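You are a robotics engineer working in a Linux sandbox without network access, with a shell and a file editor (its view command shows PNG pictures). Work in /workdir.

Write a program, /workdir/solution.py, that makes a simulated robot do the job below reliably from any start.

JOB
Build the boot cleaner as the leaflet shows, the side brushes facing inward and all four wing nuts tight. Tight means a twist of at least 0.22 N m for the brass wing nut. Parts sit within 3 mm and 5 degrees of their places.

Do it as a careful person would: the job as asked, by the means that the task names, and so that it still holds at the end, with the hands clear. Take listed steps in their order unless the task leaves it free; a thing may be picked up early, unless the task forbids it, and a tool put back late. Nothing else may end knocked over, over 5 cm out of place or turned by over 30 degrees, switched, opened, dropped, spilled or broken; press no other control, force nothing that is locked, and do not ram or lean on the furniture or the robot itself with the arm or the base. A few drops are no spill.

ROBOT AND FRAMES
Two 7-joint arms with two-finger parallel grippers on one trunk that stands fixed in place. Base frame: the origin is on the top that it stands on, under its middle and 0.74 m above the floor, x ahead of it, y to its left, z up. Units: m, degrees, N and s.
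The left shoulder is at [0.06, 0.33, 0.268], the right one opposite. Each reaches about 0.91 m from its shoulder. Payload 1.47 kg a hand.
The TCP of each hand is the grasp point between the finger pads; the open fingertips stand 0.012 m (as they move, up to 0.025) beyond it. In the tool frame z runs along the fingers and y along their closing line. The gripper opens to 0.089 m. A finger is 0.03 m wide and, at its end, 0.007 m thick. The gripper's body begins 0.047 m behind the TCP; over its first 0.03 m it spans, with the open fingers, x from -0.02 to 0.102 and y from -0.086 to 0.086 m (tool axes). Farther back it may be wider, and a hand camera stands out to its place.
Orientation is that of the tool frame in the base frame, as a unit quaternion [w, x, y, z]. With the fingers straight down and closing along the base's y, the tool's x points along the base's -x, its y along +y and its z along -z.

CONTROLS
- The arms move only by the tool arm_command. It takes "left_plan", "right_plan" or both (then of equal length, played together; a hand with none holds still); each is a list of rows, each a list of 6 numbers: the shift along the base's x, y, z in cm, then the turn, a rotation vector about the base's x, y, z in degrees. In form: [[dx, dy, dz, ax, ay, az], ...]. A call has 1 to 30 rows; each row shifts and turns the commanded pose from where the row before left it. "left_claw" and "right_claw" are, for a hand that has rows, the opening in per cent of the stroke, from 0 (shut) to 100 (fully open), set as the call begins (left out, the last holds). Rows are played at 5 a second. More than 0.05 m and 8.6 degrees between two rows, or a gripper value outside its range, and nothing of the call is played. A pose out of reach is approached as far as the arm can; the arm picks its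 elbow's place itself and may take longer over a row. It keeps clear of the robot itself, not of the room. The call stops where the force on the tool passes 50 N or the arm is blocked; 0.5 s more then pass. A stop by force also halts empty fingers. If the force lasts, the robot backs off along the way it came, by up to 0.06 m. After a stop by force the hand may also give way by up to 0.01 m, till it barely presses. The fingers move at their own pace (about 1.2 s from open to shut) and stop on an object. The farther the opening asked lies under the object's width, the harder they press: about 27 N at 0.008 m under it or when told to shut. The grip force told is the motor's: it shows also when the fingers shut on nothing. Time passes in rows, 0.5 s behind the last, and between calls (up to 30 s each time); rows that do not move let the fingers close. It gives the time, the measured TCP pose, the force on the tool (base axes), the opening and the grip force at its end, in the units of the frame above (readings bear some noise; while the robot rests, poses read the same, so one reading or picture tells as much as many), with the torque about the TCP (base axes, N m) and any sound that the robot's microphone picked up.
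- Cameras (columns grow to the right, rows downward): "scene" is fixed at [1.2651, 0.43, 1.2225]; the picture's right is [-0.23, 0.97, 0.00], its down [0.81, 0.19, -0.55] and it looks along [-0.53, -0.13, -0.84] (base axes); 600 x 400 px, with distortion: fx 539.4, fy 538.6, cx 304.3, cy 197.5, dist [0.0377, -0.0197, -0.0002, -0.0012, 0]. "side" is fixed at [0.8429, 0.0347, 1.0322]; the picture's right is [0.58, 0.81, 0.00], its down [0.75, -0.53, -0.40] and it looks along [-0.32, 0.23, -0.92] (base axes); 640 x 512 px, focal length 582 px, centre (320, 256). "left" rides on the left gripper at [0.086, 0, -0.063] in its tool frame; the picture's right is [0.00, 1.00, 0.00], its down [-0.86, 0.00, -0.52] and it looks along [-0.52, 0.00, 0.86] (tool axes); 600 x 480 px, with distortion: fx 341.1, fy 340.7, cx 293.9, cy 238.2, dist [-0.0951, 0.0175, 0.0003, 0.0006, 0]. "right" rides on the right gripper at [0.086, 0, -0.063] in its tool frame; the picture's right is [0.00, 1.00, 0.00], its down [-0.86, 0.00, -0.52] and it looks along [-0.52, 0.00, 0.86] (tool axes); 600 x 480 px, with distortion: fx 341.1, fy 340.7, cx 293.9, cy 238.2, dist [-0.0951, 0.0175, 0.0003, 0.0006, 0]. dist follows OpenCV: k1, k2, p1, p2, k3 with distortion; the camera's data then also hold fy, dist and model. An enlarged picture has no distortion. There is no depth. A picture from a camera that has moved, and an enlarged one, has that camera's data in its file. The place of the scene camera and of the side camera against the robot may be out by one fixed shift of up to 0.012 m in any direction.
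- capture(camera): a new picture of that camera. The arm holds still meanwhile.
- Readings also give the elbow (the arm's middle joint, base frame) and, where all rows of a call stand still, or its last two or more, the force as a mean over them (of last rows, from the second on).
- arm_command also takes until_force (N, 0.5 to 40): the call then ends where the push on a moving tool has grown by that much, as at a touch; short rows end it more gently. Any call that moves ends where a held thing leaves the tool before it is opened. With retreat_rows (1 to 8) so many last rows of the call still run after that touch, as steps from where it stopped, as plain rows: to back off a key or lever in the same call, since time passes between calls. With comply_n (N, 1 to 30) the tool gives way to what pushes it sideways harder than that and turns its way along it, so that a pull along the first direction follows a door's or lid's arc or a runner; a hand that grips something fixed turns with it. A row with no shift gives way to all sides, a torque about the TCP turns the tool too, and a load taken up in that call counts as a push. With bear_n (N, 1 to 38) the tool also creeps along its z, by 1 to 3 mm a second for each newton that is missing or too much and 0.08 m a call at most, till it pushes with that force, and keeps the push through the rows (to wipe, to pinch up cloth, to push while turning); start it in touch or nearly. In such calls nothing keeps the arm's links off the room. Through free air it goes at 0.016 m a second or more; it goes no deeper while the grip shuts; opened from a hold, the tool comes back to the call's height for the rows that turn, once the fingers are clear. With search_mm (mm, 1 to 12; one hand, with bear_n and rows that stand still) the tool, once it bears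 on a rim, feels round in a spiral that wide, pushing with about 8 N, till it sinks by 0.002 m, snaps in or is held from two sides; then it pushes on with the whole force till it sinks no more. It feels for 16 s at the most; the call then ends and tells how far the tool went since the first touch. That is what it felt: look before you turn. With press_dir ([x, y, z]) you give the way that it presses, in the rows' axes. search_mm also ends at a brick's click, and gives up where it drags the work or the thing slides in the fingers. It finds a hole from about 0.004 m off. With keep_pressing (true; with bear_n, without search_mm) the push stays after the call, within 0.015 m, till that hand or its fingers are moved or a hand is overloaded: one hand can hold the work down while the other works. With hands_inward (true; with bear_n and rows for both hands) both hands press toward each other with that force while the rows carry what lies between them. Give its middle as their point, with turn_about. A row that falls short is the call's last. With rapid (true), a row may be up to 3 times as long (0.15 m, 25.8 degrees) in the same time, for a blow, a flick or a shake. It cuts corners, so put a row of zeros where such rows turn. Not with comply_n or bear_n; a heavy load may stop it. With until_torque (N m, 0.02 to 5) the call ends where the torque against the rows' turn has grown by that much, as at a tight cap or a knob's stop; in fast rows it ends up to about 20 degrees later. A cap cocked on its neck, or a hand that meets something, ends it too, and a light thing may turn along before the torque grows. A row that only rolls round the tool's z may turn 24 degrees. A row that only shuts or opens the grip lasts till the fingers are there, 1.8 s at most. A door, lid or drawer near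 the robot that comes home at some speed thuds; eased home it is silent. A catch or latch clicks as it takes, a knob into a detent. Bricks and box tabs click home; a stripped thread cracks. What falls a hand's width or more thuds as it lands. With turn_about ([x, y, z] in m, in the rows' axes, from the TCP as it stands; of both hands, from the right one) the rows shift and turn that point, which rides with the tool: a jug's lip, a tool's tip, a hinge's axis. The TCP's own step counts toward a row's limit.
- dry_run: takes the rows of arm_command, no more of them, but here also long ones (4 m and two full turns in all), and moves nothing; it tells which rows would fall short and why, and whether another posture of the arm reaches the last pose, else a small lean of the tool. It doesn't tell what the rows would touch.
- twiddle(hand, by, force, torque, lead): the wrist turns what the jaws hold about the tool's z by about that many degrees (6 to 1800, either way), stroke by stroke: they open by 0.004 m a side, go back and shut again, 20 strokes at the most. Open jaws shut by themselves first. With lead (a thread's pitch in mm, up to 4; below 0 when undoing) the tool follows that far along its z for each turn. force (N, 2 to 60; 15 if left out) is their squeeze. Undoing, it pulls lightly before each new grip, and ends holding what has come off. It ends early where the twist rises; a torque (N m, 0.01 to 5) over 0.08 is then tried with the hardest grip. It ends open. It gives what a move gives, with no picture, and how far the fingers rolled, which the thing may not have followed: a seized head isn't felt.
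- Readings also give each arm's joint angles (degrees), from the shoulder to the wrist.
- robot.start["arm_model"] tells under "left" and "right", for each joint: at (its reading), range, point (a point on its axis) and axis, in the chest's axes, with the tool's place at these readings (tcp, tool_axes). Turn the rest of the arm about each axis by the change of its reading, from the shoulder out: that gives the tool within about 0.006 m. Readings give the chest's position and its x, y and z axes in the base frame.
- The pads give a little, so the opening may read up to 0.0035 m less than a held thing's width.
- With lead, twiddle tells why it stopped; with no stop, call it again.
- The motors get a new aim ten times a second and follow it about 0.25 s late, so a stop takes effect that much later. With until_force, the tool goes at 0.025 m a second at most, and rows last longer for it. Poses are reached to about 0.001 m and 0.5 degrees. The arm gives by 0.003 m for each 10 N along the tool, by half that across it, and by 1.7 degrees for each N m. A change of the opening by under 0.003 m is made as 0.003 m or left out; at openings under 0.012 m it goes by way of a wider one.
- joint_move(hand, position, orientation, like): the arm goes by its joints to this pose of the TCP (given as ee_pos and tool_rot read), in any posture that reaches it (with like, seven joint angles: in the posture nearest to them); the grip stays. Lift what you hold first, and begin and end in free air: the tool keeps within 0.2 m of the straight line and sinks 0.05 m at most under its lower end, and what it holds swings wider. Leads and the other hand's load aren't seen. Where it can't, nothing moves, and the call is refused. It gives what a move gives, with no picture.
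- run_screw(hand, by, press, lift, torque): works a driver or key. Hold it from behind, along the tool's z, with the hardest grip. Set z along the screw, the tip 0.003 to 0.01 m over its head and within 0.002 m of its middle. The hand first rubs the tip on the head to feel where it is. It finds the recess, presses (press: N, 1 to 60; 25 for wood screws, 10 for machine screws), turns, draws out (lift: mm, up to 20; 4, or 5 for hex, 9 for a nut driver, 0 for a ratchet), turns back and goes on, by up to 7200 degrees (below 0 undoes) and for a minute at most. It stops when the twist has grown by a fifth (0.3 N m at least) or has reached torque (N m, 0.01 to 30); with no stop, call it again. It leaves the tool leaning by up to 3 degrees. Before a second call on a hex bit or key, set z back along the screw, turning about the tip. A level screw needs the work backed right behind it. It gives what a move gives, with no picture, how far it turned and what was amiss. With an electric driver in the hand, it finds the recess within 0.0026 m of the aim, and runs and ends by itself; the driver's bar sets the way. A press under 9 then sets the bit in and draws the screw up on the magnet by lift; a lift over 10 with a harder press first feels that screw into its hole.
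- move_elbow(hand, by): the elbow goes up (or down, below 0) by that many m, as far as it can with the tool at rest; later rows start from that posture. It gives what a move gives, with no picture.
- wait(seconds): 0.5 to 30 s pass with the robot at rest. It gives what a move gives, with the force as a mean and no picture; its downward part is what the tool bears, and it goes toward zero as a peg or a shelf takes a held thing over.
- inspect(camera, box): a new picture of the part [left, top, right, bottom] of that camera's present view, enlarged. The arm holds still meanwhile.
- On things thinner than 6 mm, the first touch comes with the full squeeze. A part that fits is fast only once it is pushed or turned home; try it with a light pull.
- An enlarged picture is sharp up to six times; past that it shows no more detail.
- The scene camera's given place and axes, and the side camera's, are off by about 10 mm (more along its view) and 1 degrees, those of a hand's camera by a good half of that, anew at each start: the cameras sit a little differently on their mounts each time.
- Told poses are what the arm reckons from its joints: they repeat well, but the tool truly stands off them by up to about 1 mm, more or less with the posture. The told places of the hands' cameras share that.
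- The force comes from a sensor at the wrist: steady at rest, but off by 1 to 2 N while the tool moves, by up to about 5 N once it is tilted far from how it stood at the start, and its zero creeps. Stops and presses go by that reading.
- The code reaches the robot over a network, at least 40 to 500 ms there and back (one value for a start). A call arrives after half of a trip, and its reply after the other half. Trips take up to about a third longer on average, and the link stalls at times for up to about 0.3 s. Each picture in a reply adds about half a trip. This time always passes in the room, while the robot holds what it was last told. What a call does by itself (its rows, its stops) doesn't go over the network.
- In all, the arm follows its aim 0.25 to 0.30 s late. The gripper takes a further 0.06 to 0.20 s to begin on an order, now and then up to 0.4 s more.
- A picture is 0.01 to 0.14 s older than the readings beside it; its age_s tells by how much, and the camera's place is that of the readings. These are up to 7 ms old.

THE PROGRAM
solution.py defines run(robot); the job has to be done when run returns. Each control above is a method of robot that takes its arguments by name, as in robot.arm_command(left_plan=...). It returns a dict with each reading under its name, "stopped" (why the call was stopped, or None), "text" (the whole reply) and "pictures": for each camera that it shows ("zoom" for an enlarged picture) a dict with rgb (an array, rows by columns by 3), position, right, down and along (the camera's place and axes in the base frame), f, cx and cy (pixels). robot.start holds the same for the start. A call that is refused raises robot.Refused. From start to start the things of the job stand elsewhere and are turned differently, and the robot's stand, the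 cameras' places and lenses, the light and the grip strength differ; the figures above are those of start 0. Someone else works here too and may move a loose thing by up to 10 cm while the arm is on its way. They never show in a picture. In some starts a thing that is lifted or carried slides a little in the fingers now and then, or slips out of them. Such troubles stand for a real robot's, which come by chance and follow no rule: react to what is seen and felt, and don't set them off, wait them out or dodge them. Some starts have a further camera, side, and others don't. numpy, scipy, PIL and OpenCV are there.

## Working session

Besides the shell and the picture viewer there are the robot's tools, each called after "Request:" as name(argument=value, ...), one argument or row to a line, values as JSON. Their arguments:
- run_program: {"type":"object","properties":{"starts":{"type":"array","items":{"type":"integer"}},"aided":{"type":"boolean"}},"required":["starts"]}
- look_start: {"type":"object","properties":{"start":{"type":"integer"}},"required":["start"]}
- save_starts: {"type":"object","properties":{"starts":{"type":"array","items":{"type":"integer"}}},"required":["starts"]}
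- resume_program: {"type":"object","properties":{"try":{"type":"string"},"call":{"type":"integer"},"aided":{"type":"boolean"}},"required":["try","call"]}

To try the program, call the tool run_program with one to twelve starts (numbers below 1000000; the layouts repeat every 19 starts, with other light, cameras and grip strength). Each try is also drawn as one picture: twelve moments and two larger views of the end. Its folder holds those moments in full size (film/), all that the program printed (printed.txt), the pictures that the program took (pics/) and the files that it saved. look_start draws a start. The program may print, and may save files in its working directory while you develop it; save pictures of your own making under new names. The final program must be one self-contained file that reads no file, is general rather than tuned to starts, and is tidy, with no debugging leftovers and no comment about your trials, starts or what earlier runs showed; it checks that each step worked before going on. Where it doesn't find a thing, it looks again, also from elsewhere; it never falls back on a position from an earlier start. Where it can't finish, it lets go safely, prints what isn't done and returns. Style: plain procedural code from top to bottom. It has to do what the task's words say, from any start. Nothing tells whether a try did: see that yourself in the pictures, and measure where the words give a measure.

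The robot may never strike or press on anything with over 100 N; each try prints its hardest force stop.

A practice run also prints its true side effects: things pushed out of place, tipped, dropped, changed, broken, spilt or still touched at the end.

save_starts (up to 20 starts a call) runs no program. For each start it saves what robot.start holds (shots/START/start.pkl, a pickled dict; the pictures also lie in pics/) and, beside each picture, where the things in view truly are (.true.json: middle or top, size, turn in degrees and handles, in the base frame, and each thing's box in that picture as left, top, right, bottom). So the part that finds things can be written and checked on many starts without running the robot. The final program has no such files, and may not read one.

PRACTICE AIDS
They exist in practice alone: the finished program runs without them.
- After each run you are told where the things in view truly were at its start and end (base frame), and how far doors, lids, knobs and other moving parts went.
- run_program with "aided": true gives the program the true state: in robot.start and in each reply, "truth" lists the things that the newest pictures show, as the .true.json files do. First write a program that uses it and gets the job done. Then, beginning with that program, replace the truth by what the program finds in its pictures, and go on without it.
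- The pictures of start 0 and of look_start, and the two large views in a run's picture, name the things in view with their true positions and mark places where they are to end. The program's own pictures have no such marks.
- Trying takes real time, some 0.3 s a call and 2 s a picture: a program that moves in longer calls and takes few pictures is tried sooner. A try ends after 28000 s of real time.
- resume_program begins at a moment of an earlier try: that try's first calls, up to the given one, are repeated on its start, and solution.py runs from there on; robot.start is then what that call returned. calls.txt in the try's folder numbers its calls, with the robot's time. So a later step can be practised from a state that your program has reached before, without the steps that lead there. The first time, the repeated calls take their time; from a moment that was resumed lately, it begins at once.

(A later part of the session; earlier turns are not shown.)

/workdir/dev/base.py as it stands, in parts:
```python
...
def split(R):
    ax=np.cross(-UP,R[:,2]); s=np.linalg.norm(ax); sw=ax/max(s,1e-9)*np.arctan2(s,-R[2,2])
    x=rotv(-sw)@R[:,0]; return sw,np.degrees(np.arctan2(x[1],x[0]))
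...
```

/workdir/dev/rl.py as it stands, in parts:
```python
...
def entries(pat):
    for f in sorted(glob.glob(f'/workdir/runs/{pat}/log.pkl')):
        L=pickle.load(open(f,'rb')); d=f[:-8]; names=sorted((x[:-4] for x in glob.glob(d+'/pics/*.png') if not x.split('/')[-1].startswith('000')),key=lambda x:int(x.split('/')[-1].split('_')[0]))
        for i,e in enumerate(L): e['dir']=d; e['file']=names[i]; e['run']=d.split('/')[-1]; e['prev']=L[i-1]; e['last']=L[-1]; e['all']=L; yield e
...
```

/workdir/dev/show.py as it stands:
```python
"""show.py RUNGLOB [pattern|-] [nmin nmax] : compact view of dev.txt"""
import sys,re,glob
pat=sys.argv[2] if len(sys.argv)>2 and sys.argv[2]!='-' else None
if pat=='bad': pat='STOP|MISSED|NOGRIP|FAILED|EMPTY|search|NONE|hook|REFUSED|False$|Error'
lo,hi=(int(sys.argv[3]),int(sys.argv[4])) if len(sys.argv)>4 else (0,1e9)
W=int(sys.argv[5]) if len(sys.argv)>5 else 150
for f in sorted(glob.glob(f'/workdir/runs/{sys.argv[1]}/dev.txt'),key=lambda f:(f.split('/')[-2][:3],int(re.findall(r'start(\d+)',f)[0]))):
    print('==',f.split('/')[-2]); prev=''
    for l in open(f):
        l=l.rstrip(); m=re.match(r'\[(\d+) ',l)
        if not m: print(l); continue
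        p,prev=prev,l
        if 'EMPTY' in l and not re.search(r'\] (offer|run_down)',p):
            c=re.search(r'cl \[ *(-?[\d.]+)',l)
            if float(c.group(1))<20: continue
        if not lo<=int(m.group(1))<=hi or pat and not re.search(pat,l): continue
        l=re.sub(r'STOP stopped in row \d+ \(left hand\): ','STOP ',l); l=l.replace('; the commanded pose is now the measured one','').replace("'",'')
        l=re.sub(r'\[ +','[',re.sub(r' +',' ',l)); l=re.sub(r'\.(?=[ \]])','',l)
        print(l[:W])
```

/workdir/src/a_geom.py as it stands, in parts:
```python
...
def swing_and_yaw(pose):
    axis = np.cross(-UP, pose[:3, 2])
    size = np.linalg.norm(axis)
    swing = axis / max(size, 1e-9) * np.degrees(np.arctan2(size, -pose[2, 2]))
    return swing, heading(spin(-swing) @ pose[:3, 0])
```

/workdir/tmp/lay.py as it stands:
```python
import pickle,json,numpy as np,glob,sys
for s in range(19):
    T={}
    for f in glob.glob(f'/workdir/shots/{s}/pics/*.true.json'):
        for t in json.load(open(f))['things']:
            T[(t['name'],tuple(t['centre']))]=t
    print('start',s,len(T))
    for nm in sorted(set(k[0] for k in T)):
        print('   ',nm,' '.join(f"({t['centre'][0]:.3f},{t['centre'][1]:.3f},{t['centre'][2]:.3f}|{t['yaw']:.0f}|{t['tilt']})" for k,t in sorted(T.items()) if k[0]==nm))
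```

```bash
cd /workdir && export OMP_NUM_THREADS=1; (python tmp/t12.py 0 1 2 3 4 5 6 7 8 9 > tmp/o1.txt 2>&1 & python tmp/t12.py 10 11 12 13 14 15 16 17 18 > tmp/o2.txt 2>&1; wait); cat tmp/o1.txt tmp/o2.txt | cut -c1-260
```

```text
0  D D D D| Dp-15 Dp-15 Dp15 Dp-15| Dp-15 D| D Dp30| R>22@68 R>22@68 D R>22@68 D D R>22@68 D 15
1  D D D D| Dp15 Dp-15 Dp15 Dp-15| Dp30 D| Rp14r-17i>0@15 D D| R>22@68 Fp15i>90@15 Fp-15i>90@15 R>22@68 R>22@68 Rp-30>0@30 D D R>22@68 D D 21
2  D D D D| Dp-15 Dp-15 Dp-15 Dp15| D Dp30| Rp14r-17i>0@15 D D| R>22@68 D R>22@68 D Rp-30>11@49 D R>22@68 D 18
3  D D D Rp-15>0@15 D| Dp-15 Dp15 Dp15 Dp-15| D Dp15| Rp14r-17i>0@15 D D| R>22@68 D R>22@68 D Fp30i>90@30 R>22@68 D Fp30i>90@30 F>90@0 R>22@68 D 26
4  D Dp-15 D D| Dp-15 Dp-15 Dp-15 Dp15| Dp-15 D| D Dp30| R>22@68 Fp-15i>90@15 R>22@68 R>22@68 D D D R>22@68 D 15
5  D D D D| Dp-15 Dp15 Dp-15 Dp15| Dp30 D| Rp14r-17i>0@15 D D| R>22@68 D Fi>90@0 R>22@68 D D R>22@68 D 17
6  D D D D| Dp-15 Dp-15 Dp-15 Dp-15| D D| D D| R>22@68 R>22@68 R>22@68 D D D R>22@68 D 14
7  D D D D| Dp15 Dp-15 Dp30 Dp-15| Dp30 D| Rp14r-17i>0@15 D D| R>22@68 D R>22@68 D R>22@68 D D 16
8  D D D D| Dp15 Dp15 Dp-15 Dp15| D D| Rp14r-17i>0@15 D D| R>22@68 D R>22@68 D Fp30>90@30 R>22@68 D R>22@68 D 22
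9  D D D D| Dp15 Dp-15 Dp15 Dp-15| D Dp30| Rp14r-17i>0@15 D D| R>22@68 R>22@68 D Rp-30>11@49 D R>22@68 D D 18
10  D D D D| Dp-15 Dp-15 Dp15 Dp-15| Dp30 D| Rp14r-17i>0@15 D D| R>22@68 R>22@68 D R>22@68 D D Rp-30>11@49 D 16
11  Dp-15 D D D| Dp-15 Dp-15 Dp-15 Dp-15| Dp-15 D| D Dp30| R>22@68 D R>22@68 D F>90@0 R>22@68 D F>90@0 R>22@68 D 21
12  D D D D| Dp-15 Dp-15 Dp15 Dp15| D Dp30| Rp14r-17i>0@15 D D| R>22@68 Fi>90@0 R>22@68 D Rp-30>11@49 D D R>22@68 D 18
13  D D D D| Dp-15 Dp-15 Dp15 Dp-15| Dp30 D| Rp14r-17i>0@15 D D| R>22@68 R>22@68 D D D R>22@68 D 14
14  D D D D| Dp-15 Dp15 Dp-15 Dp15| Dp-15 D| D Dp30| R>22@68 D R>22@68 D Fp30i>90@30 R>22@68 D R>22@68 D 17
15  D D D D| Dp-15 Dp-15 Dp-15 Dp-15| D Dp15| Rp14r-17i>0@15 D D| R>22@68 Fp-15i>90@15 D R>22@68 D Rp15>0@15 D F>90@0 R>22@68 D 21
16  D D D D| Dp15 Dp-15 Dp15 Dp-15| Dp-15 Dp30| D Dp30| R>22@68 R>22@68 F>90@0 R>22@68 D D D R>22@68 D 16
17  D D D D| Dp-15 Dp15 Dp-15 Dp-15| Dp-15 D| Dp-15 Rp14r-17i>0@15 D| R>22@68 R>22@68 D Fp15i>90@15 R>22@68 D D R>22@68 D 18
18  D D D D| Dp-15 Dp-15 Dp-15 Dp-15| Dp-15 D| D Dp30| R>22@68 R>22@68 D D Fp-15i>90@15 R>22@68 D Fp15i>90@15 R>22@68 D 20
```

Request:
run_program(
  starts=[115,116,117,119,120,121,122,123,125,126,129,131],
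)

```text
start 115: the program ran to its end; ended at 1472 s after 895 calls; force stops 0; side effects: none; picture: runs/020_start115/film.png
truly, at the start (base frame, m): sole brush middle [0.385, 0.223, 0.03], turned 45.0 degrees; sole brush middle [0.342, 0.179, 0.03], turned 45.0 degrees; sole brush middle [0.654, 0.491, 0.03], turned 45.0 degrees; sole brush middle [0.698, 0.535, 0.03], turned 45.0 degrees; side brush middle [0.291, 0.128, 0.029], turned 45.0 degrees; top rail middle [0.243, 0.08, 0.021], turned 45.0 degrees; side brush middle [0.749, 0.586, 0.029], turned -135.0 degrees; top rail middle [0.797, 0.634, 0.021], turned 45.0 degrees; spacer sleeve middle [0.421, 0.091, 0.034], turned 37.0 degrees; spacer sleeve middle [0.385, 0.031, 0.034], turned 44.0 degrees; spacer sleeve middle [0.742, 0.403, 0.034], turned 91.0 degrees; spacer sleeve middle [0.808, 0.436, 0.034], turned 23.0 degrees; brass wing nut middle [0.683, 0.211, 0.009], turned 142.0 degrees; brass wing nut middle [0.644, 0.173, 0.008], turned -65.0 degrees; brass wing nut middle [0.702, 0.262, 0.017], turned 98.0 degrees; brass wing nut middle [0.541, 0.127, 0.017], turned 104.0 degrees
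truly, at the end (base frame, m): sole brush middle [0.512, 0.329, 0.038], turned 45.0 degrees; sole brush middle [0.478, 0.294, 0.038], turned 45.0 degrees; sole brush middle [0.548, 0.364, 0.038], turned 45.0 degrees; sole brush middle [0.582, 0.399, 0.038], turned 45.0 degrees; side brush middle [0.457, 0.273, 0.087], turned 45.0 degrees; top rail middle [0.446, 0.262, 0.111], turned 45.0 degrees; side brush middle [0.604, 0.419, 0.087], turned -135.0 degrees; top rail middle [0.613, 0.429, 0.111], turned 45.0 degrees; spacer sleeve middle [0.482, 0.227, 0.042], turned 42.0 degrees; spacer sleeve middle [0.411, 0.299, 0.042], turned 113.0 degrees; spacer sleeve middle [0.649, 0.394, 0.042], turned 133.0 degrees; spacer sleeve middle [0.578, 0.465, 0.042], turned 65.0 degrees; brass wing nut middle [0.411, 0.299, 0.126], turned 149.0 degrees; brass wing nut middle [0.649, 0.394, 0.126], turned 165.0 degrees; brass wing nut middle [0.481, 0.228, 0.126], turned 146.0 degrees; brass wing nut middle [0.578, 0.465, 0.126], turned 170.0 degrees
The boot cleaner is built and its wing nuts are tight.
calls 895 time 1472.2 cpu 94

start 116: the program ran to its end; ended at 2578 s after 1632 calls; force stops 0; side effects: none; picture: runs/020_start116/film.png
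truly, at the start (base frame, m): sole brush middle [0.385, 0.223, 0.03], turned 45.0 degrees; sole brush middle [0.342, 0.179, 0.03], turned 45.0 degrees; sole brush middle [0.654, 0.491, 0.03], turned 45.0 degrees; sole brush middle [0.698, 0.535, 0.03], turned 45.0 degrees; side brush middle [0.291, 0.128, 0.029], turned 45.0 degrees; top rail middle [0.243, 0.08, 0.021], turned 45.0 degrees; side brush middle [0.853, 0.458, 0.029], turned 137.0 degrees; top rail middle [0.797, 0.634, 0.021], turned 45.0 degrees; spacer sleeve middle [0.476, 0.101, 0.034], turned -11.0 degrees; spacer sleeve middle [0.609, 0.26, 0.034], turned -88.0 degrees; spacer sleeve middle [0.58, 0.215, 0.034], turned 40.0 degrees; spacer sleeve middle [0.792, 0.486, 0.034], turned -124.0 degrees; brass wing nut middle [0.425, 0.013, 0.017], turned 40.0 degrees; brass wing nut middle [0.512, 0.063, 0.017], turned 43.0 degrees; brass wing nut middle [0.535, 0.144, 0.017], turned 165.0 degrees; brass wing nut middle [0.77, 0.385, 0.017], turned 51.0 degrees
truly, at the end (base frame, m): sole brush middle [0.385, 0.223, 0.03], turned 45.0 degrees; sole brush middle [0.342, 0.179, 0.03], turned 45.0 degrees; sole brush middle [0.654, 0.491, 0.03], turned 45.0 degrees; sole brush middle [0.698, 0.535, 0.03], turned 45.0 degrees; side brush middle [0.291, 0.128, 0.029], turned 45.0 degrees; top rail middle [0.243, 0.08, 0.021], turned 45.0 degrees; side brush middle [0.853, 0.458, 0.029], turned 137.0 degrees; top rail middle [0.797, 0.634, 0.021], turned 45.0 degrees; spacer sleeve middle [0.476, 0.101, 0.034], turned -11.0 degrees; spacer sleeve middle [0.609, 0.26, 0.034], turned -88.0 degrees; spacer sleeve middle [0.58, 0.215, 0.034], turned 40.0 degrees; spacer sleeve middle [0.792, 0.486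, 0.034], turned -124.0 degrees; brass wing nut middle [0.425, 0.013, 0.017], turned 40.0 degrees; brass wing nut middle [0.512, 0.063, 0.017], turned 43.0 degrees; brass wing nut middle [0.535, 0.144, 0.017], turned 165.0 degrees; brass wing nut middle [0.77, 0.385, 0.017], turned 51.0 degrees
Not done: 4 x sole brush and the steps after it.
calls 1632 time 2577.5 cpu 1364

start 117: the program ran to its end; ended at 1619 s after 901 calls; force stops 0; side effects: none; picture: runs/020_start117/film.png
truly, at the start (base frame, m): sole brush middle [0.385, 0.223, 0.03], turned 45.0 degrees; sole brush middle [0.292, 0.207, 0.03], turned 48.0 degrees; sole brush middle [0.654, 0.491, 0.03], turned 45.0 degrees; sole brush middle [0.698, 0.535, 0.03], turned 45.0 degrees; side brush middle [0.291, 0.128, 0.029], turned 45.0 degrees; top rail middle [0.243, 0.08, 0.021], turned 45.0 degrees; side brush middle [0.706, 0.624, 0.029], turned -125.0 degrees; top rail middle [0.797, 0.634, 0.021], turned 45.0 degrees; spacer sleeve middle [0.559, 0.204, 0.034], turned 142.0 degrees; spacer sleeve middle [0.431, 0.053, 0.034], turned 88.0 degrees; spacer sleeve middle [0.742, 0.375, 0.034], turned 103.0 degrees; spacer sleeve middle [0.774, 0.453, 0.034], turned -153.0 degrees; brass wing nut middle [0.817, 0.389, 0.017], turned -157.0 degrees; brass wing nut middle [0.521, 0.085, 0.017], turned 173.0 degrees; brass wing nut middle [0.843, 0.435, 0.017], turned 165.0 degrees; brass wing nut middle [0.699, 0.273, 0.017], turned 47.0 degrees
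truly, at the end (base frame, m): sole brush middle [0.513, 0.328, 0.038], turned 45.0 degrees; sole brush middle [0.478, 0.293, 0.038], turned 45.0 degrees; sole brush middle [0.549, 0.364, 0.038], turned 45.0 degrees; sole brush middle [0.585, 0.399, 0.038], turned 45.0 degrees; side brush middle [0.458, 0.272, 0.087], turned 45.0 degrees; top rail middle [0.448, 0.263, 0.112], turned 45.0 degrees; side brush middle [0.605, 0.419, 0.087], turned -135.0 degrees; top rail middle [0.809, 0.69, 0.005], turned 46.0 degrees; spacer sleeve middle [0.483, 0.227, 0.042], turned 120.0 degrees; spacer sleeve middle [0.412, 0.299, 0.042], turned 149.0 degrees; spacer sleeve middle [0.65, 0.394, 0.042], turned 125.0 degrees; spacer sleeve middle [0.579, 0.465, 0.042], turned -131.0 degrees; brass wing nut middle [0.817, 0.389, 0.017], turned -157.0 degrees; brass wing nut middle [0.522, 0.085, 0.017], turned 173.0 degrees; brass wing nut middle [0.843, 0.435, 0.017], turned 165.0 degrees; brass wing nut middle [0.699, 0.273, 0.017], turned 47.0 degrees
Not done: 1 x top rail and the steps after it.
calls 901 time 1619.0 cpu 262

start 119: the program ran to its end; ended at 1503 s after 890 calls; force stops 0; side effects: none; picture: runs/020_start119/film.png
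truly, at the start (base frame, m): sole brush middle [0.385, 0.223, 0.03], turned 45.0 degrees; sole brush middle [0.342, 0.179, 0.03], turned 45.0 degrees; sole brush middle [0.654, 0.491, 0.03], turned 45.0 degrees; sole brush middle [0.698, 0.535, 0.03], turned 45.0 degrees; side brush middle [0.291, 0.128, 0.029], turned 45.0 degrees; top rail middle [0.243, 0.08, 0.021], turned 45.0 degrees; side brush middle [0.749, 0.586, 0.029], turned -135.0 degrees; top rail middle [0.797, 0.634, 0.021], turned 45.0 degrees; spacer sleeve middle [0.5, 0.122, 0.034], turned 179.0 degrees; spacer sleeve middle [0.57, 0.216, 0.034], turned 129.0 degrees; spacer sleeve middle [0.679, 0.301, 0.034], turned 88.0 degrees; spacer sleeve middle [0.798, 0.477, 0.034], turned 102.0 degrees; brass wing nut middle [0.394, -0.002, 0.017], turned -161.0 degrees; brass wing nut middle [0.544, 0.163, 0.02], turned 45.0 degrees; brass wing nut middle [0.646, 0.167, 0.008], turned -38.0 degrees; brass wing nut middle [0.672, 0.219, 0.017], turned 91.0 degrees
truly, at the end (base frame, m): sole brush middle [0.513, 0.329, 0.038], turned 45.0 degrees; sole brush middle [0.478, 0.294, 0.038], turned 45.0 degrees; sole brush middle [0.549, 0.363, 0.038], turned 45.0 degrees; sole brush middle [0.584, 0.399, 0.038], turned 45.0 degrees; side brush middle [0.457, 0.273, 0.087], turned 45.0 degrees; top rail middle [0.448, 0.263, 0.112], turned 45.0 degrees; side brush middle [0.604, 0.419, 0.087], turned -135.0 degrees; top rail middle [0.8, 0.633, 0.021], turned 33.0 degrees; spacer sleeve middle [0.411, 0.298, 0.042], turned -126.0 degrees; spacer sleeve middle [0.482, 0.227, 0.042], turned 106.0 degrees; spacer sleeve middle [0.648, 0.394, 0.042], turned 117.0 degrees; spacer sleeve middle [0.578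, 0.465, 0.042], turned 122.0 degrees; brass wing nut middle [0.395, -0.002, 0.017], turned -161.0 degrees; brass wing nut middle [0.545, 0.163, 0.02], turned 45.0 degrees; brass wing nut middle [0.646, 0.167, 0.008], turned -38.0 degrees; brass wing nut middle [0.672, 0.219, 0.017], turned 91.0 degrees
Not done: 1 x top rail and the steps after it.
calls 890 time 1503.0 cpu 304

start 120: the program ran to its end; ended at 1596 s after 868 calls; force stops 0; side effects: none; picture: runs/020_start120/film.png
truly, at the start (base frame, m): sole brush middle [0.279, 0.187, 0.03], turned 45.0 degrees; sole brush middle [0.235, 0.144, 0.03], turned 45.0 degrees; sole brush middle [0.548, 0.456, 0.03], turned 45.0 degrees; sole brush middle [0.592, 0.5, 0.03], turned 45.0 degrees; side brush middle [0.185, 0.093, 0.029], turned 45.0 degrees; top rail middle [0.136, 0.045, 0.021], turned 45.0 degrees; side brush middle [0.643, 0.551, 0.029], turned -135.0 degrees; top rail middle [0.691, 0.599, 0.021], turned 45.0 degrees; spacer sleeve middle [0.39, 0.107, 0.034], turned -46.0 degrees; spacer sleeve middle [0.51, 0.203, 0.034], turned -59.0 degrees; spacer sleeve middle [0.636, 0.388, 0.034], turned -62.0 degrees; spacer sleeve middle [0.686, 0.403, 0.034], turned 45.0 degrees; brass wing nut middle [0.57, 0.187, 0.017], turned -179.0 degrees; brass wing nut middle [0.467, 0.132, 0.017], turned 133.0 degrees; brass wing nut middle [0.714, 0.441, 0.017], turned 161.0 degrees; brass wing nut middle [0.643, 0.262, 0.017], turned 149.0 degrees
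truly, at the end (base frame, m): sole brush middle [0.407, 0.293, 0.038], turned 45.0 degrees; sole brush middle [0.371, 0.258, 0.038], turned 45.0 degrees; sole brush middle [0.442, 0.328, 0.038], turned 45.0 degrees; sole brush middle [0.477, 0.364, 0.038], turned 45.0 degrees; side brush middle [0.352, 0.237, 0.087], turned 45.0 degrees; top rail middle [0.341, 0.226, 0.111], turned 45.0 degrees; side brush middle [0.498, 0.384, 0.087], turned -135.0 degrees; top rail middle [0.508, 0.394, 0.111], turned 45.0 degrees; spacer sleeve middle [0.306, 0.262, 0.042], turned 14.0 degrees; spacer sleeve middle [0.376, 0.192, 0.042], turned -76.0 degrees; spacer sleeve middle [0.472, 0.429, 0.042], turned -64.0 degrees; spacer sleeve middle [0.542, 0.358, 0.042], turned 83.0 degrees; brass wing nut middle [0.543, 0.359, 0.126], turned 164.0 degrees; brass wing nut middle [0.376, 0.192, 0.126], turned 109.0 degrees; brass wing nut middle [0.305, 0.262, 0.126], turned 144.0 degrees; brass wing nut middle [0.472, 0.43, 0.126], turned 175.0 degrees
The boot cleaner is built and its wing nuts are tight.
calls 868 time 1595.9 cpu 91

start 121: the program ran to its end; ended at 1261 s after 835 calls; force stops 0; side effects: none; picture: runs/020_start121/film.png
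truly, at the start (base frame, m): sole brush middle [0.385, 0.223, 0.03], turned 45.0 degrees; sole brush middle [0.342, 0.179, 0.03], turned 45.0 degrees; sole brush middle [0.654, 0.491, 0.03], turned 45.0 degrees; sole brush middle [0.698, 0.535, 0.03], turned 45.0 degrees; side brush middle [0.291, 0.128, 0.029], turned 45.0 degrees; top rail middle [0.243, 0.08, 0.021], turned 45.0 degrees; side brush middle [0.749, 0.586, 0.029], turned -135.0 degrees; top rail middle [0.797, 0.634, 0.021], turned 45.0 degrees; spacer sleeve middle [0.423, 0.088, 0.034], turned -176.0 degrees; spacer sleeve middle [0.392, 0.04, 0.034], turned -66.0 degrees; spacer sleeve middle [0.804, 0.482, 0.034], turned -17.0 degrees; spacer sleeve middle [0.699, 0.338, 0.034], turned -106.0 degrees; brass wing nut middle [0.461, 0.037, 0.017], turned -71.0 degrees; brass wing nut middle [0.544, 0.119, 0.017], turned -5.0 degrees; brass wing nut middle [0.684, 0.194, 0.011], turned -127.0 degrees; brass wing nut middle [0.619, 0.164, 0.017], turned -175.0 degrees
truly, at the end (base frame, m): sole brush middle [0.514, 0.329, 0.038], turned 45.0 degrees; sole brush middle [0.479, 0.293, 0.038], turned 45.0 degrees; sole brush middle [0.549, 0.364, 0.038], turned 45.0 degrees; sole brush middle [0.583, 0.398, 0.038], turned 45.0 degrees; side brush middle [0.457, 0.273, 0.087], turned 45.0 degrees; top rail middle [0.448, 0.263, 0.112], turned 45.0 degrees; side brush middle [0.604, 0.419, 0.087], turned -135.0 degrees; top rail middle [0.817, 0.663, 0.012], turned 54.0 degrees; spacer sleeve middle [0.482, 0.227, 0.042], turned -117.0 degrees; spacer sleeve middle [0.412, 0.298, 0.042], turned 11.0 degrees; spacer sleeve middle [0.579, 0.466, 0.042], turned 44.0 degrees; spacer sleeve middle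 [0.649, 0.395, 0.042], turned -141.0 degrees; brass wing nut middle [0.461, 0.037, 0.017], turned -71.0 degrees; brass wing nut middle [0.544, 0.119, 0.017], turned -5.0 degrees; brass wing nut middle [0.684, 0.194, 0.011], turned -127.0 degrees; brass wing nut middle [0.619, 0.164, 0.017], turned -175.0 degrees
Not done: 1 x top rail and the steps after it.
calls 835 time 1260.4 cpu 234

start 122: the program ran to its end; ended at 1107 s after 707 calls; force stops 0; side effects: none; picture: runs/020_start122/film.png
truly, at the start (base frame, m): sole brush middle [0.385, 0.223, 0.03], turned 45.0 degrees; sole brush middle [0.342, 0.179, 0.03], turned 45.0 degrees; sole brush middle [0.654, 0.491, 0.03], turned 45.0 degrees; sole brush middle [0.698, 0.535, 0.03], turned 45.0 degrees; side brush middle [0.291, 0.128, 0.029], turned 45.0 degrees; top rail middle [0.243, 0.08, 0.021], turned 45.0 degrees; side brush middle [0.675, 0.637, 0.029], turned -136.0 degrees; top rail middle [0.797, 0.634, 0.021], turned 45.0 degrees; spacer sleeve middle [0.682, 0.31, 0.034], turned 109.0 degrees; spacer sleeve middle [0.397, 0.08, 0.034], turned 27.0 degrees; spacer sleeve middle [0.744, 0.372, 0.034], turned -29.0 degrees; spacer sleeve middle [0.796, 0.488, 0.034], turned -49.0 degrees; brass wing nut middle [0.377, -0.012, 0.017], turned 2.0 degrees; brass wing nut middle [0.753, 0.313, 0.017], turned -17.0 degrees; brass wing nut middle [0.714, 0.258, 0.017], turned -58.0 degrees; brass wing nut middle [0.826, 0.37, 0.017], turned 105.0 degrees
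truly, at the end (base frame, m): sole brush middle [0.513, 0.328, 0.038], turned 45.0 degrees; sole brush middle [0.477, 0.293, 0.038], turned 45.0 degrees; sole brush middle [0.549, 0.364, 0.038], turned 45.0 degrees; sole brush middle [0.584, 0.4, 0.038], turned 45.0 degrees; side brush middle [0.458, 0.273, 0.087], turned 45.0 degrees; top rail middle [0.448, 0.263, 0.112], turned 45.0 degrees; side brush middle [0.605, 0.42, 0.087], turned -135.0 degrees; top rail middle [0.819, 0.666, 0.011], turned 59.0 degrees; spacer sleeve middle [0.65, 0.395, 0.042], turned 145.0 degrees; spacer sleeve middle [0.483, 0.227, 0.042], turned -4.0 degrees; spacer sleeve middle [0.579, 0.465, 0.042], turned 9.0 degrees; spacer sleeve middle [0.411, 0.298, 0.042], turned 20.0 degrees; brass wing nut middle [0.377, -0.012, 0.017], turned 2.0 degrees; brass wing nut middle [0.753, 0.313, 0.017], turned -17.0 degrees; brass wing nut middle [0.714, 0.258, 0.017], turned -58.0 degrees; brass wing nut middle [0.826, 0.37, 0.017], turned 105.0 degrees
Not done: 1 x top rail and the steps after it.
calls 707 time 1107.4 cpu 215

start 123: the program ran to its end; ended at 1551 s after 919 calls; force stops 0; side effects: none; picture: runs/020_start123/film.png
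truly, at the start (base frame, m): sole brush middle [0.385, 0.223, 0.03], turned 45.0 degrees; sole brush middle [0.342, 0.179, 0.03], turned 45.0 degrees; sole brush middle [0.654, 0.491, 0.03], turned 45.0 degrees; sole brush middle [0.698, 0.535, 0.03], turned 45.0 degrees; side brush middle [0.31, 0.12, 0.029], turned 51.0 degrees; top rail middle [0.243, 0.08, 0.021], turned 45.0 degrees; side brush middle [0.749, 0.586, 0.029], turned -135.0 degrees; top rail middle [0.797, 0.634, 0.021], turned 45.0 degrees; spacer sleeve middle [0.443, 0.107, 0.034], turned -66.0 degrees; spacer sleeve middle [0.4, 0.019, 0.034], turned -23.0 degrees; spacer sleeve middle [0.733, 0.408, 0.034], turned -69.0 degrees; spacer sleeve middle [0.792, 0.438, 0.034], turned 45.0 degrees; brass wing nut middle [0.772, 0.376, 0.017], turned -156.0 degrees; brass wing nut middle [0.742, 0.289, 0.017], turned 54.0 degrees; brass wing nut middle [0.463, 0.035, 0.017], turned -62.0 degrees; brass wing nut middle [0.648, 0.206, 0.017], turned -37.0 degrees
truly, at the end (base frame, m): sole brush middle [0.515, 0.329, 0.038], turned 45.0 degrees; sole brush middle [0.479, 0.293, 0.038], turned 45.0 degrees; sole brush middle [0.549, 0.365, 0.038], turned 45.0 degrees; sole brush middle [0.585, 0.399, 0.038], turned 45.0 degrees; side brush middle [0.458, 0.273, 0.087], turned 45.0 degrees; top rail middle [0.448, 0.263, 0.111], turned 45.0 degrees; side brush middle [0.606, 0.42, 0.087], turned -135.0 degrees; top rail middle [0.616, 0.43, 0.111], turned 45.0 degrees; spacer sleeve middle [0.483, 0.228, 0.042], turned 164.0 degrees; spacer sleeve middle [0.413, 0.299, 0.042], turned -61.0 degrees; spacer sleeve middle [0.65, 0.394, 0.042], turned -69.0 degrees; spacer sleeve middle [0.579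, 0.465, 0.042], turned -57.0 degrees; brass wing nut middle [0.65, 0.394, 0.126], turned -18.0 degrees; brass wing nut middle [0.412, 0.299, 0.126], turned 138.0 degrees; brass wing nut middle [0.579, 0.465, 0.126], turned 173.0 degrees; brass wing nut middle [0.483, 0.228, 0.126], turned 119.0 degrees
The boot cleaner is built and its wing nuts are tight.
calls 919 time 1551.0 cpu 102

start 125: the program ran to its end; ended at 1470 s after 933 calls; force stops 0; side effects: none; picture: runs/020_start125/film.png
truly, at the start (base frame, m): sole brush middle [0.375, 0.18, 0.03], turned 37.0 degrees; sole brush middle [0.271, 0.179, 0.03], turned 45.0 degrees; sole brush middle [0.583, 0.491, 0.03], turned 45.0 degrees; sole brush middle [0.627, 0.535, 0.03], turned 45.0 degrees; side brush middle [0.22, 0.128, 0.029], turned 45.0 degrees; top rail middle [0.172, 0.08, 0.021], turned 45.0 degrees; side brush middle [0.678, 0.586, 0.029], turned -135.0 degrees; top rail middle [0.726, 0.634, 0.021], turned 45.0 degrees; spacer sleeve middle [0.47, 0.175, 0.034], turned -123.0 degrees; spacer sleeve middle [0.324, 0.024, 0.034], turned 5.0 degrees; spacer sleeve middle [0.653, 0.397, 0.034], turned 50.0 degrees; spacer sleeve middle [0.539, 0.247, 0.034], turned -60.0 degrees; brass wing nut middle [0.427, 0.061, 0.017], turned -135.0 degrees; brass wing nut middle [0.258, -0.002, 0.017], turned -140.0 degrees; brass wing nut middle [0.616, 0.28, 0.017], turned 35.0 degrees; brass wing nut middle [0.705, 0.328, 0.017], turned -17.0 degrees
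truly, at the end (base frame, m): sole brush middle [0.441, 0.329, 0.038], turned 45.0 degrees; sole brush middle [0.406, 0.294, 0.038], turned 45.0 degrees; sole brush middle [0.477, 0.364, 0.038], turned 45.0 degrees; sole brush middle [0.512, 0.4, 0.038], turned 45.0 degrees; side brush middle [0.386, 0.273, 0.087], turned 45.0 degrees; top rail middle [0.376, 0.263, 0.111], turned 45.0 degrees; side brush middle [0.533, 0.42, 0.087], turned -135.0 degrees; top rail middle [0.544, 0.43, 0.111], turned 45.0 degrees; spacer sleeve middle [0.34, 0.299, 0.042], turned -81.0 degrees; spacer sleeve middle [0.508, 0.466, 0.042], turned 77.0 degrees; spacer sleeve middle [0.578, 0.395, 0.042], turned 48.0 degrees; spacer sleeve middle [0.411, 0.229, 0.042], turned 13.0 degrees; brass wing nut middle [0.411, 0.228, 0.126], turned 144.0 degrees; brass wing nut middle [0.34, 0.299, 0.126], turned 154.0 degrees; brass wing nut middle [0.578, 0.395, 0.126], turned 167.0 degrees; brass wing nut middle [0.508, 0.465, 0.126], turned 150.0 degrees
The boot cleaner is built and its wing nuts are tight.
calls 933 time 1470.1 cpu 96

start 126: the program ran to its end; ended at 1483 s after 919 calls; force stops 0; side effects: none; picture: runs/020_start126/film.png
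truly, at the start (base frame, m): sole brush middle [0.397, 0.184, 0.03], turned -134.0 degrees; sole brush middle [0.342, 0.179, 0.03], turned 45.0 degrees; sole brush middle [0.654, 0.491, 0.03], turned 45.0 degrees; sole brush middle [0.698, 0.535, 0.03], turned 45.0 degrees; side brush middle [0.291, 0.128, 0.029], turned 45.0 degrees; top rail middle [0.243, 0.08, 0.021], turned 45.0 degrees; side brush middle [0.825, 0.504, 0.029], turned -133.0 degrees; top rail middle [0.797, 0.634, 0.021], turned 45.0 degrees; spacer sleeve middle [0.54, 0.199, 0.034], turned -65.0 degrees; spacer sleeve middle [0.599, 0.241, 0.034], turned 22.0 degrees; spacer sleeve middle [0.716, 0.362, 0.034], turned -167.0 degrees; spacer sleeve middle [0.68, 0.325, 0.034], turned -46.0 degrees; brass wing nut middle [0.609, 0.169, 0.017], turned 94.0 degrees; brass wing nut middle [0.424, 0.005, 0.017], turned -171.0 degrees; brass wing nut middle [0.794, 0.363, 0.017], turned -147.0 degrees; brass wing nut middle [0.697, 0.225, 0.009], turned 169.0 degrees
truly, at the end (base frame, m): sole brush middle [0.512, 0.328, 0.038], turned -135.0 degrees; sole brush middle [0.477, 0.293, 0.038], turned 45.0 degrees; sole brush middle [0.547, 0.364, 0.038], turned 45.0 degrees; sole brush middle [0.583, 0.399, 0.038], turned 45.0 degrees; side brush middle [0.457, 0.273, 0.087], turned 45.0 degrees; top rail middle [0.447, 0.263, 0.112], turned 45.0 degrees; side brush middle [0.603, 0.419, 0.087], turned -135.0 degrees; top rail middle [0.823, 0.636, 0.017], turned 5.0 degrees; spacer sleeve middle [0.41, 0.297, 0.042], turned -140.0 degrees; spacer sleeve middle [0.482, 0.227, 0.042], turned 4.0 degrees; spacer sleeve middle [0.577, 0.465, 0.042], turned -97.0 degrees; spacer sleeve middle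 [0.648, 0.395, 0.042], turned -75.0 degrees; brass wing nut middle [0.609, 0.169, 0.017], turned 94.0 degrees; brass wing nut middle [0.424, 0.005, 0.017], turned -171.0 degrees; brass wing nut middle [0.794, 0.363, 0.017], turned -147.0 degrees; brass wing nut middle [0.697, 0.225, 0.009], turned 169.0 degrees
Not done: 1 x top rail and the steps after it.
calls 919 time 1483.0 cpu 278

start 129: the program ran to its end; ended at 1273 s after 850 calls; force stops 0; side effects: none; picture: runs/020_start129/film.png
truly, at the start (base frame, m): sole brush middle [0.385, 0.223, 0.03], turned 45.0 degrees; sole brush middle [0.342, 0.179, 0.03], turned 45.0 degrees; sole brush middle [0.654, 0.491, 0.03], turned 45.0 degrees; sole brush middle [0.698, 0.535, 0.03], turned 45.0 degrees; side brush middle [0.291, 0.128, 0.029], turned 45.0 degrees; top rail middle [0.243, 0.08, 0.021], turned 45.0 degrees; side brush middle [0.696, 0.648, 0.029], turned -137.0 degrees; top rail middle [0.797, 0.634, 0.021], turned 45.0 degrees; spacer sleeve middle [0.434, 0.12, 0.034], turned -83.0 degrees; spacer sleeve middle [0.376, 0.051, 0.034], turned 28.0 degrees; spacer sleeve middle [0.709, 0.4, 0.034], turned -90.0 degrees; spacer sleeve middle [0.615, 0.277, 0.034], turned 45.0 degrees; brass wing nut middle [0.646, 0.235, 0.017], turned 135.0 degrees; brass wing nut middle [0.421, 0.001, 0.017], turned -138.0 degrees; brass wing nut middle [0.786, 0.309, 0.011], turned -99.0 degrees; brass wing nut middle [0.626, 0.162, 0.01], turned -121.0 degrees
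truly, at the end (base frame, m): sole brush middle [0.512, 0.328, 0.038], turned 45.0 degrees; sole brush middle [0.477, 0.293, 0.038], turned 45.0 degrees; sole brush middle [0.547, 0.363, 0.038], turned 45.0 degrees; sole brush middle [0.582, 0.399, 0.038], turned 45.0 degrees; side brush middle [0.456, 0.273, 0.087], turned 45.0 degrees; top rail middle [0.447, 0.263, 0.112], turned 45.0 degrees; side brush middle [0.603, 0.421, 0.087], turned -135.0 degrees; top rail middle [0.795, 0.626, 0.014], turned 1.0 degrees; spacer sleeve middle [0.481, 0.228, 0.042], turned -103.0 degrees; spacer sleeve middle [0.411, 0.299, 0.042], turned 99.0 degrees; spacer sleeve middle [0.578, 0.465, 0.042], turned -26.0 degrees; spacer sleeve middle [0.649, 0.395, 0.042], turned 57.0 degrees; brass wing nut middle [0.646, 0.235, 0.017], turned 135.0 degrees; brass wing nut middle [0.421, 0.001, 0.017], turned -138.0 degrees; brass wing nut middle [0.786, 0.309, 0.011], turned -99.0 degrees; brass wing nut middle [0.627, 0.162, 0.01], turned -121.0 degrees
Not done: 1 x top rail and the steps after it.
calls 850 time 1273.3 cpu 240

start 131: the program ran to its end; ended at 1645 s after 928 calls; force stops 0; side effects: none; picture: runs/020_start131/film.png
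truly, at the start (base frame, m): sole brush middle [0.35, 0.258, 0.03], turned 45.0 degrees; sole brush middle [0.306, 0.214, 0.03], turned 45.0 degrees; sole brush middle [0.619, 0.527, 0.03], turned 45.0 degrees; sole brush middle [0.663, 0.571, 0.03], turned 45.0 degrees; side brush middle [0.255, 0.163, 0.029], turned 45.0 degrees; top rail middle [0.207, 0.115, 0.021], turned 45.0 degrees; side brush middle [0.659, 0.672, 0.029], turned -133.0 degrees; top rail middle [0.762, 0.67, 0.021], turned 45.0 degrees; spacer sleeve middle [0.445, 0.163, 0.034], turned 45.0 degrees; spacer sleeve middle [0.368, 0.065, 0.034], turned 55.0 degrees; spacer sleeve middle [0.684, 0.449, 0.034], turned -65.0 degrees; spacer sleeve middle [0.705, 0.408, 0.034], turned -114.0 degrees; brass wing nut middle [0.509, 0.128, 0.017], turned -13.0 degrees; brass wing nut middle [0.28, 0.025, 0.017], turned 10.0 degrees; brass wing nut middle [0.587, 0.242, 0.017], turned -37.0 degrees; brass wing nut middle [0.732, 0.318, 0.008], turned -7.0 degrees
truly, at the end (base frame, m): sole brush middle [0.477, 0.364, 0.038], turned 45.0 degrees; sole brush middle [0.442, 0.329, 0.038], turned 45.0 degrees; sole brush middle [0.513, 0.4, 0.038], turned 45.0 degrees; sole brush middle [0.548, 0.434, 0.038], turned 45.0 degrees; side brush middle [0.422, 0.308, 0.087], turned 45.0 degrees; top rail middle [0.207, 0.115, 0.021], turned 45.0 degrees; side brush middle [0.569, 0.455, 0.087], turned -135.0 degrees; top rail middle [0.579, 0.465, 0.112], turned 45.0 degrees; spacer sleeve middle [0.447, 0.263, 0.042], turned 17.0 degrees; spacer sleeve middle [0.376, 0.333, 0.042], turned 20.0 degrees; spacer sleeve middle [0.614, 0.43, 0.042], turned -93.0 degrees; spacer sleeve middle [0.543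, 0.5, 0.042], turned -87.0 degrees; brass wing nut middle [0.509, 0.128, 0.017], turned -13.0 degrees; brass wing nut middle [0.28, 0.025, 0.017], turned 10.0 degrees; brass wing nut middle [0.587, 0.242, 0.017], turned -37.0 degrees; brass wing nut middle [0.732, 0.318, 0.008], turned -7.0 degrees
Not done: 1 x top rail and the steps after it.
calls 928 time 1644.9 cpu 286
```

```bash
cd /workdir; head -12 runs/020_start116/dev.txt | cut -c1-250; for s in 119 121 131; do python dev/show.py "020_start$s" 'top rail|lower|STOP' 0 9999 175 | head -16; done
```

```text
[26 35] calibrate True [ 5.1  2.9  0.6 -1.1 -0.7 -0. ] so[190,15] so[251,16] to[393,16] sl[,-5,-116] si[,309,-163] wi[,196,-132] sl[284,-86] cpu8
[96 179] search sole brush near [0. 0. 0.] -> None missing True cpu87
[106 196] located sole brush [189.2  14.7  13.3]  sc [192.2 202.7] cl [51.  72.6 48.5 69.9] 
[111 201] located sole brush [189.3  14.7  13.3]  sc [192.4 203.3] cl [51.1 72.8 48.4 70.7 51.2 69.8] 
[118 208] lower True short [ 55.7  27.8 156.6] q [-18.2, 70.2, -153.4, -3.3, 154.3, 108.4, 34.6] 
[119 209] take MISSED sole brush [189.  15.  13.] lean 0 -> pitch 0 roll 0 yaw -60 w 30.0 proper True at [ 0.   0.  29.6] F 0.0 
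[194 347] search sole brush near [190.  15.  13.] -> None missing True cpu88
[204 372] located sole brush [-134.3   12.5   33.4]  sc [ 77.6 136. ] cl [47.9 43.  30.6 53.8] 
[209 378] located sole brush [-133.1   11.5   51.7]  sc [ 81.9 140.2] cl [35.9 38.7 52.3 49.5 48.8 53.6] 
[216 386] lower True short [291.8 221.  171.2] q [-14.9, 65.1, -161.4, -3.7, 162.7, 108.5, 31.9] 
[217 387] take MISSED sole brush [-133.   11.   52.] lean 23 -> pitch 0 roll 8 yaw -72 w 31.2 proper True at [-4.2  0.5 30.9] F 0.1 
[252 457] search sole brush near [-139.   11.   27.] -> sole brush [-247.   14.   45.] lean 159 missing False cpu51
== 020_start119
[316 505] lower True short [-0.3 -0.2 0.3] q [-37.1, 59.6, 11.1, 62.8, 24.8, 53.8, -90.8]
[393 616] located top rail [392.5 15.2 3.7] sc [254.6 255.7] cl [98.4 77.3 90.4 82.9]
[397 623] located top rail [392.4 15.3 4.3] sc [257.2 258 ] cl [98.1 77.8 89.5 85.3 93.6 82 ]
[403 635] STOP the held thing left the tool [grip, take, fill_seats] [379.6 85.9 29.4] F [-0.5, 1.3, 1.2] M -0.06
[405 638] take MISSED top rail [392 15 4] lean 0 -> pitch 14 roll -23 yaw -75 w 18.9 proper False at [60.5 -1 48.1] F 0.0
[410 644] search top rail near [393 15 4] -> top rail [385 14 4] lean 0 missing False
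[419 660] located top rail [385.4 14.6 3.8] sc [251.3 253.7] cl [98.7 77.8 94.4 77 ]
[423 669] lower True short [-0.2 0.1 0.2] q [-26.9, 60.2, 0.2, 63.8, -2.9, 33.0, -84.7]
[424 671] STOP the held thing left the tool [grip, take, fill_seats] [390.8 81.9 29.3] F [-0.6, 0.0, -0.3] M -0.04
[427 675] take MISSED top rail [385 15 4] lean 0 -> pitch -0 roll -23 yaw -87 w 18.9 proper False at [66 -1 28.2] F 0.1
[489 794] search top rail near [385 14 4] -> None missing True cpu42
[497 808] located top rail [-392.7 15.9 3.6] sc [232.6 233.8] cl [96.7 76.6 56.9 79.3]
[503 818] take ok top rail [-393 16 4] lean 0 -> pitch -0 roll 0 yaw 9 w 24.2 proper True at [0.2 -0 25.3] F 20.2
[520 841] check_seat full top rail (-118, 0, 90, 90) cl [21.6 34.7] d 0.11
[587 962] search top rail near [-118 1 164] -> top rail [391 13 4] lean 0 missing False cpu34
== 020_start121
[100 142] STOP the held thing left the tool [come_to_rest, lower, travel] [74.8 -0.8 71.2] F [-0.4, 0.3, 0.0] M 0.01
[337 487] lower True short [-0.3 -0.3 -0.3] q [-33.8, 59.6, 5.3, 61.8, 30.4, 55.5, -93.3]
[478 661] located top rail [-393.1 15.8 3.5] sc [246.6 250 ] cl [96.3 73.7 90.7 79.4]
[484 671] take ok top rail [-393 16 3] lean 0 -> pitch 0 roll 0 yaw 9 w 24.0 proper True at [0 -0 25.1] F 17.6
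[502 693] check_seat full top rail (-118, 0, 90, 90) cl [45 34.5] d 0.08
[511 707] located top rail [391.7 16.9 3.4] sc [252.7 254.8] cl [97.7 75.6 89.8 83.3]
[515 716] lower True short [0.1 -0.1 0.1] q [-22.7, 58.7, -4.1, 66.3, -8.3, 33.8, -63.2]
[519 723] take MISSED top rail [392 17 3] lean 0 -> pitch 0 roll -23 yaw -72 w 18.9 proper False at [66 -1 28.5] F 0.0
[524 729] search top rail near [393 17 3] -> top rail [427 23 -3] lean 0 missing False
[528 733] approach NOGRIP top rail [427 23 -3] lean 0 -> None
[532 738] search top rail near [427 23 -3] -> top rail [427 23 -3] lean 0 missing False
[536 742] approach NOGRIP top rail [427 23 -3] lean 0 -> None
[592 846] search top rail near [427 23 -3] -> None missing True cpu36
[597 856] search top rail near [427 23 -3] -> top rail [427 23 -3] lean 0 missing False
[602 862] approach NOGRIP top rail [427 23 -3] lean 0 -> None
== 020_start131
[399 657] located top rail [391.7 14.7 3.7] sc [224.1 227.8] cl [95.4 75.5 52.7 74.5]
[403 668] lower True short [0.3 -0.2 0.4] q [-37.6, 60.5, 13.2, 63.1, -0.7, 37.6, -79.8]
[406 673] take ok top rail [392 15 4] lean 0 -> pitch 14 roll -17 yaw -75 w 25.3 proper False at [19.4 0 36.5] F 27.6
[416 692] put_down top rail [241 40 -1] lean 0 tilt 15
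[425 702] located top rail [240.4 40.1 -3.9] sc [264.2 264 ] cl [97.9 85.1 96.9 81.7]
[431 714] take ok top rail [240 40 -4] lean 0 -> pitch -0 roll -0 yaw -25 w 23.9 proper True at [0.6 0 27.7] F 22.6
[445 736] check_seat full top rail (118, 0, 90, 90) cl [17.9 42 ] d 0.21
[455 751] located top rail NONE sc [202.5 201.4] cl [88.8 81.9 2.1 75.2]
[455 751] approach NOGRIP top rail [-393 16 3] lean 0 -> None
[464 766] search top rail near [-393 16 3] -> top rail [-393 15 3] lean 0 missing False
[472 777] located top rail NONE sc [196.7 195.4] cl [86.9 81.7 -7.4 75.2]
[472 777] approach NOGRIP top rail [-393 15 3] lean 0 -> None
[497 827] search top rail near [-393 15 3] -> top rail [-387 -15 12] lean 0 missing False cpu18
[505 841] located top rail NONE sc [136.2 137.3] cl [96.2 56.9 3.4 29.5]
[505 841] approach NOGRIP top rail [-387 -15 12] lean 0 -> None
```

```bash
cd /workdir && cat > tmp/v2.py <<'E'
import sys; sys.path.insert(0,'/workdir/dev')
from rl import *
for e in list(entries('020_start116'))[:12]: print(e['n'],e['stack'][:3],(e['tool'][:3,3]*1e3).round(),round(swing_and_yaw(e['tool'])[1]),e['q'])
for d in sorted(glob.glob('/workdir/runs/020*')):
    e=next(entries(d.split('/')[-1])); print(e['run'],(e['tool'][:3,3]*1e3).round(),e['q'])
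E
OMP_NUM_THREADS=1 python tmp/v2.py; head -12 runs/020_start116/calls.txt
```

```text
3 ['capture', 'find_plate', 'calibrate'] [352. 381. 381.] 180 [-49.6, -39.3, 24.9, 121.7, 15.5, 94.6, 151.5]
6 ['capture', 'capture_from', 'find_plate'] [560. 298. 360.] 137 [-40.4, 7.1, 47.9, 89.4, -5.6, 85.9, 144.6]
9 ['capture', 'capture_from', 'find_plate'] [510. 330. 381.] 0 [-4.8, -24.5, 3.9, 124.6, 2.2, 54.9, -1.8]
12 ['capture', 'capture_from', 'calibrate'] [543. 345. 200.] 135 [-17.6, 4.3, 16.1, 116.8, -1.3, 59.0, 134.1]
15 ['capture', 'capture_from', 'calibrate'] [542. 347. 200.] 45 [-19.3, 4.3, 17.7, 116.8, -1.5, 59.3, 44.2]
18 ['capture', 'capture_from', 'calibrate'] [542. 345. 200.] -45 [-21.0, 4.5, 19.6, 116.6, -1.7, 59.5, -45.7]
20 ['capture', 'capture_from', 'calibrate'] [753. 500. 302.] -45 [-17.5, 57.4, -12.6, 22.3, 29.2, 92.3, -65.3]
23 ['capture', 'capture_from', 'calibrate'] [738. 484. 301.] -45 [-22.0, 63.1, -146.2, -3.5, 165.6, 104.5, -58.7]
26 ['capture', 'capture_from', 'calibrate'] [737. 482. 301.] -45 [-21.8, 63.1, -145.9, -3.2, 165.3, 105.1, -58.5]
31 ['capture', 'look', 'search'] [736. 482. 301.] -45 [-22.0, 62.9, -145.8, -3.8, 165.3, 104.8, -58.4]
36 ['capture', 'look', 'search'] [735. 480. 300.] -43 [-21.6, 63.2, -145.7, -3.0, 164.7, 105.9, -56.3]
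41 ['capture', 'look', 'search'] [732. 478. 299.] -40 [-20.8, 62.5, -155.2, -3.5, 173.6, 106.2, -52.9]
020_start115 [384. 537. 380.] [-62.6, -19.3, 23.9, 109.5, 7.8, 88.3, 139.9]
020_start116 [352. 381. 381.] [-49.6, -39.3, 24.9, 121.7, 15.5, 94.6, 151.5]
020_start117 [418. 458. 380.] [-61.1, -22.4, 32.2, 110.0, 11.8, 89.1, 149.1]
020_start119 [411. 426. 380.] [-52.1, -25.0, 27.7, 112.9, 11.4, 89.3, 153.4]
020_start120 [395. 442. 379.] [-48.2, -25.6, 22.1, 114.5, 9.4, 89.4, 152.0]
020_start121 [382. 472. 380.] [-51.4, -25.7, 20.5, 114.9, 8.7, 89.2, 147.1]
020_start122 [430. 475. 380.] [-71.4, -20.7, 39.8, 107.0, 13.1, 89.1, 146.5]
020_start123 [344. 454. 380.] [-52.3, -34.1, 19.2, 120.6, 10.7, 91.9, 144.2]
020_start125 [330. 457. 380.] [-37.8, -34.2, 8.3, 122.3, 4.7, 91.6, 149.3]
020_start126 [409. 494. 380.] [-68.7, -21.7, 34.1, 109.3, 12.0, 89.0, 143.3]
020_start129 [358. 485. 380.] [-50.5, -28.1, 16.6, 117.1, 7.7, 90.0, 144.3]
020_start131 [421. 469. 379.] [-48.7, -18.5, 22.3, 109.3, 6.9, 87.9, 152.3]
1 2.4 s arm_command
2 3.2 s arm_command
3 3.3 s capture
4 6.0 s arm_command
5 6.9 s move_elbow
6 7.0 s capture
7 11.9 s arm_command
8 13.2 s move_elbow
9 13.3 s capture
10 17.5 s arm_command
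11 18.4 s move_elbow
12 18.5 s capture
```

Request:
save_starts(
  starts=[116],
)

```text
shots/116: start.pkl, pics/000_scene.true.json, pics/000_right.true.json, pics/000_left.true.json, pics/000_side.true.json
```

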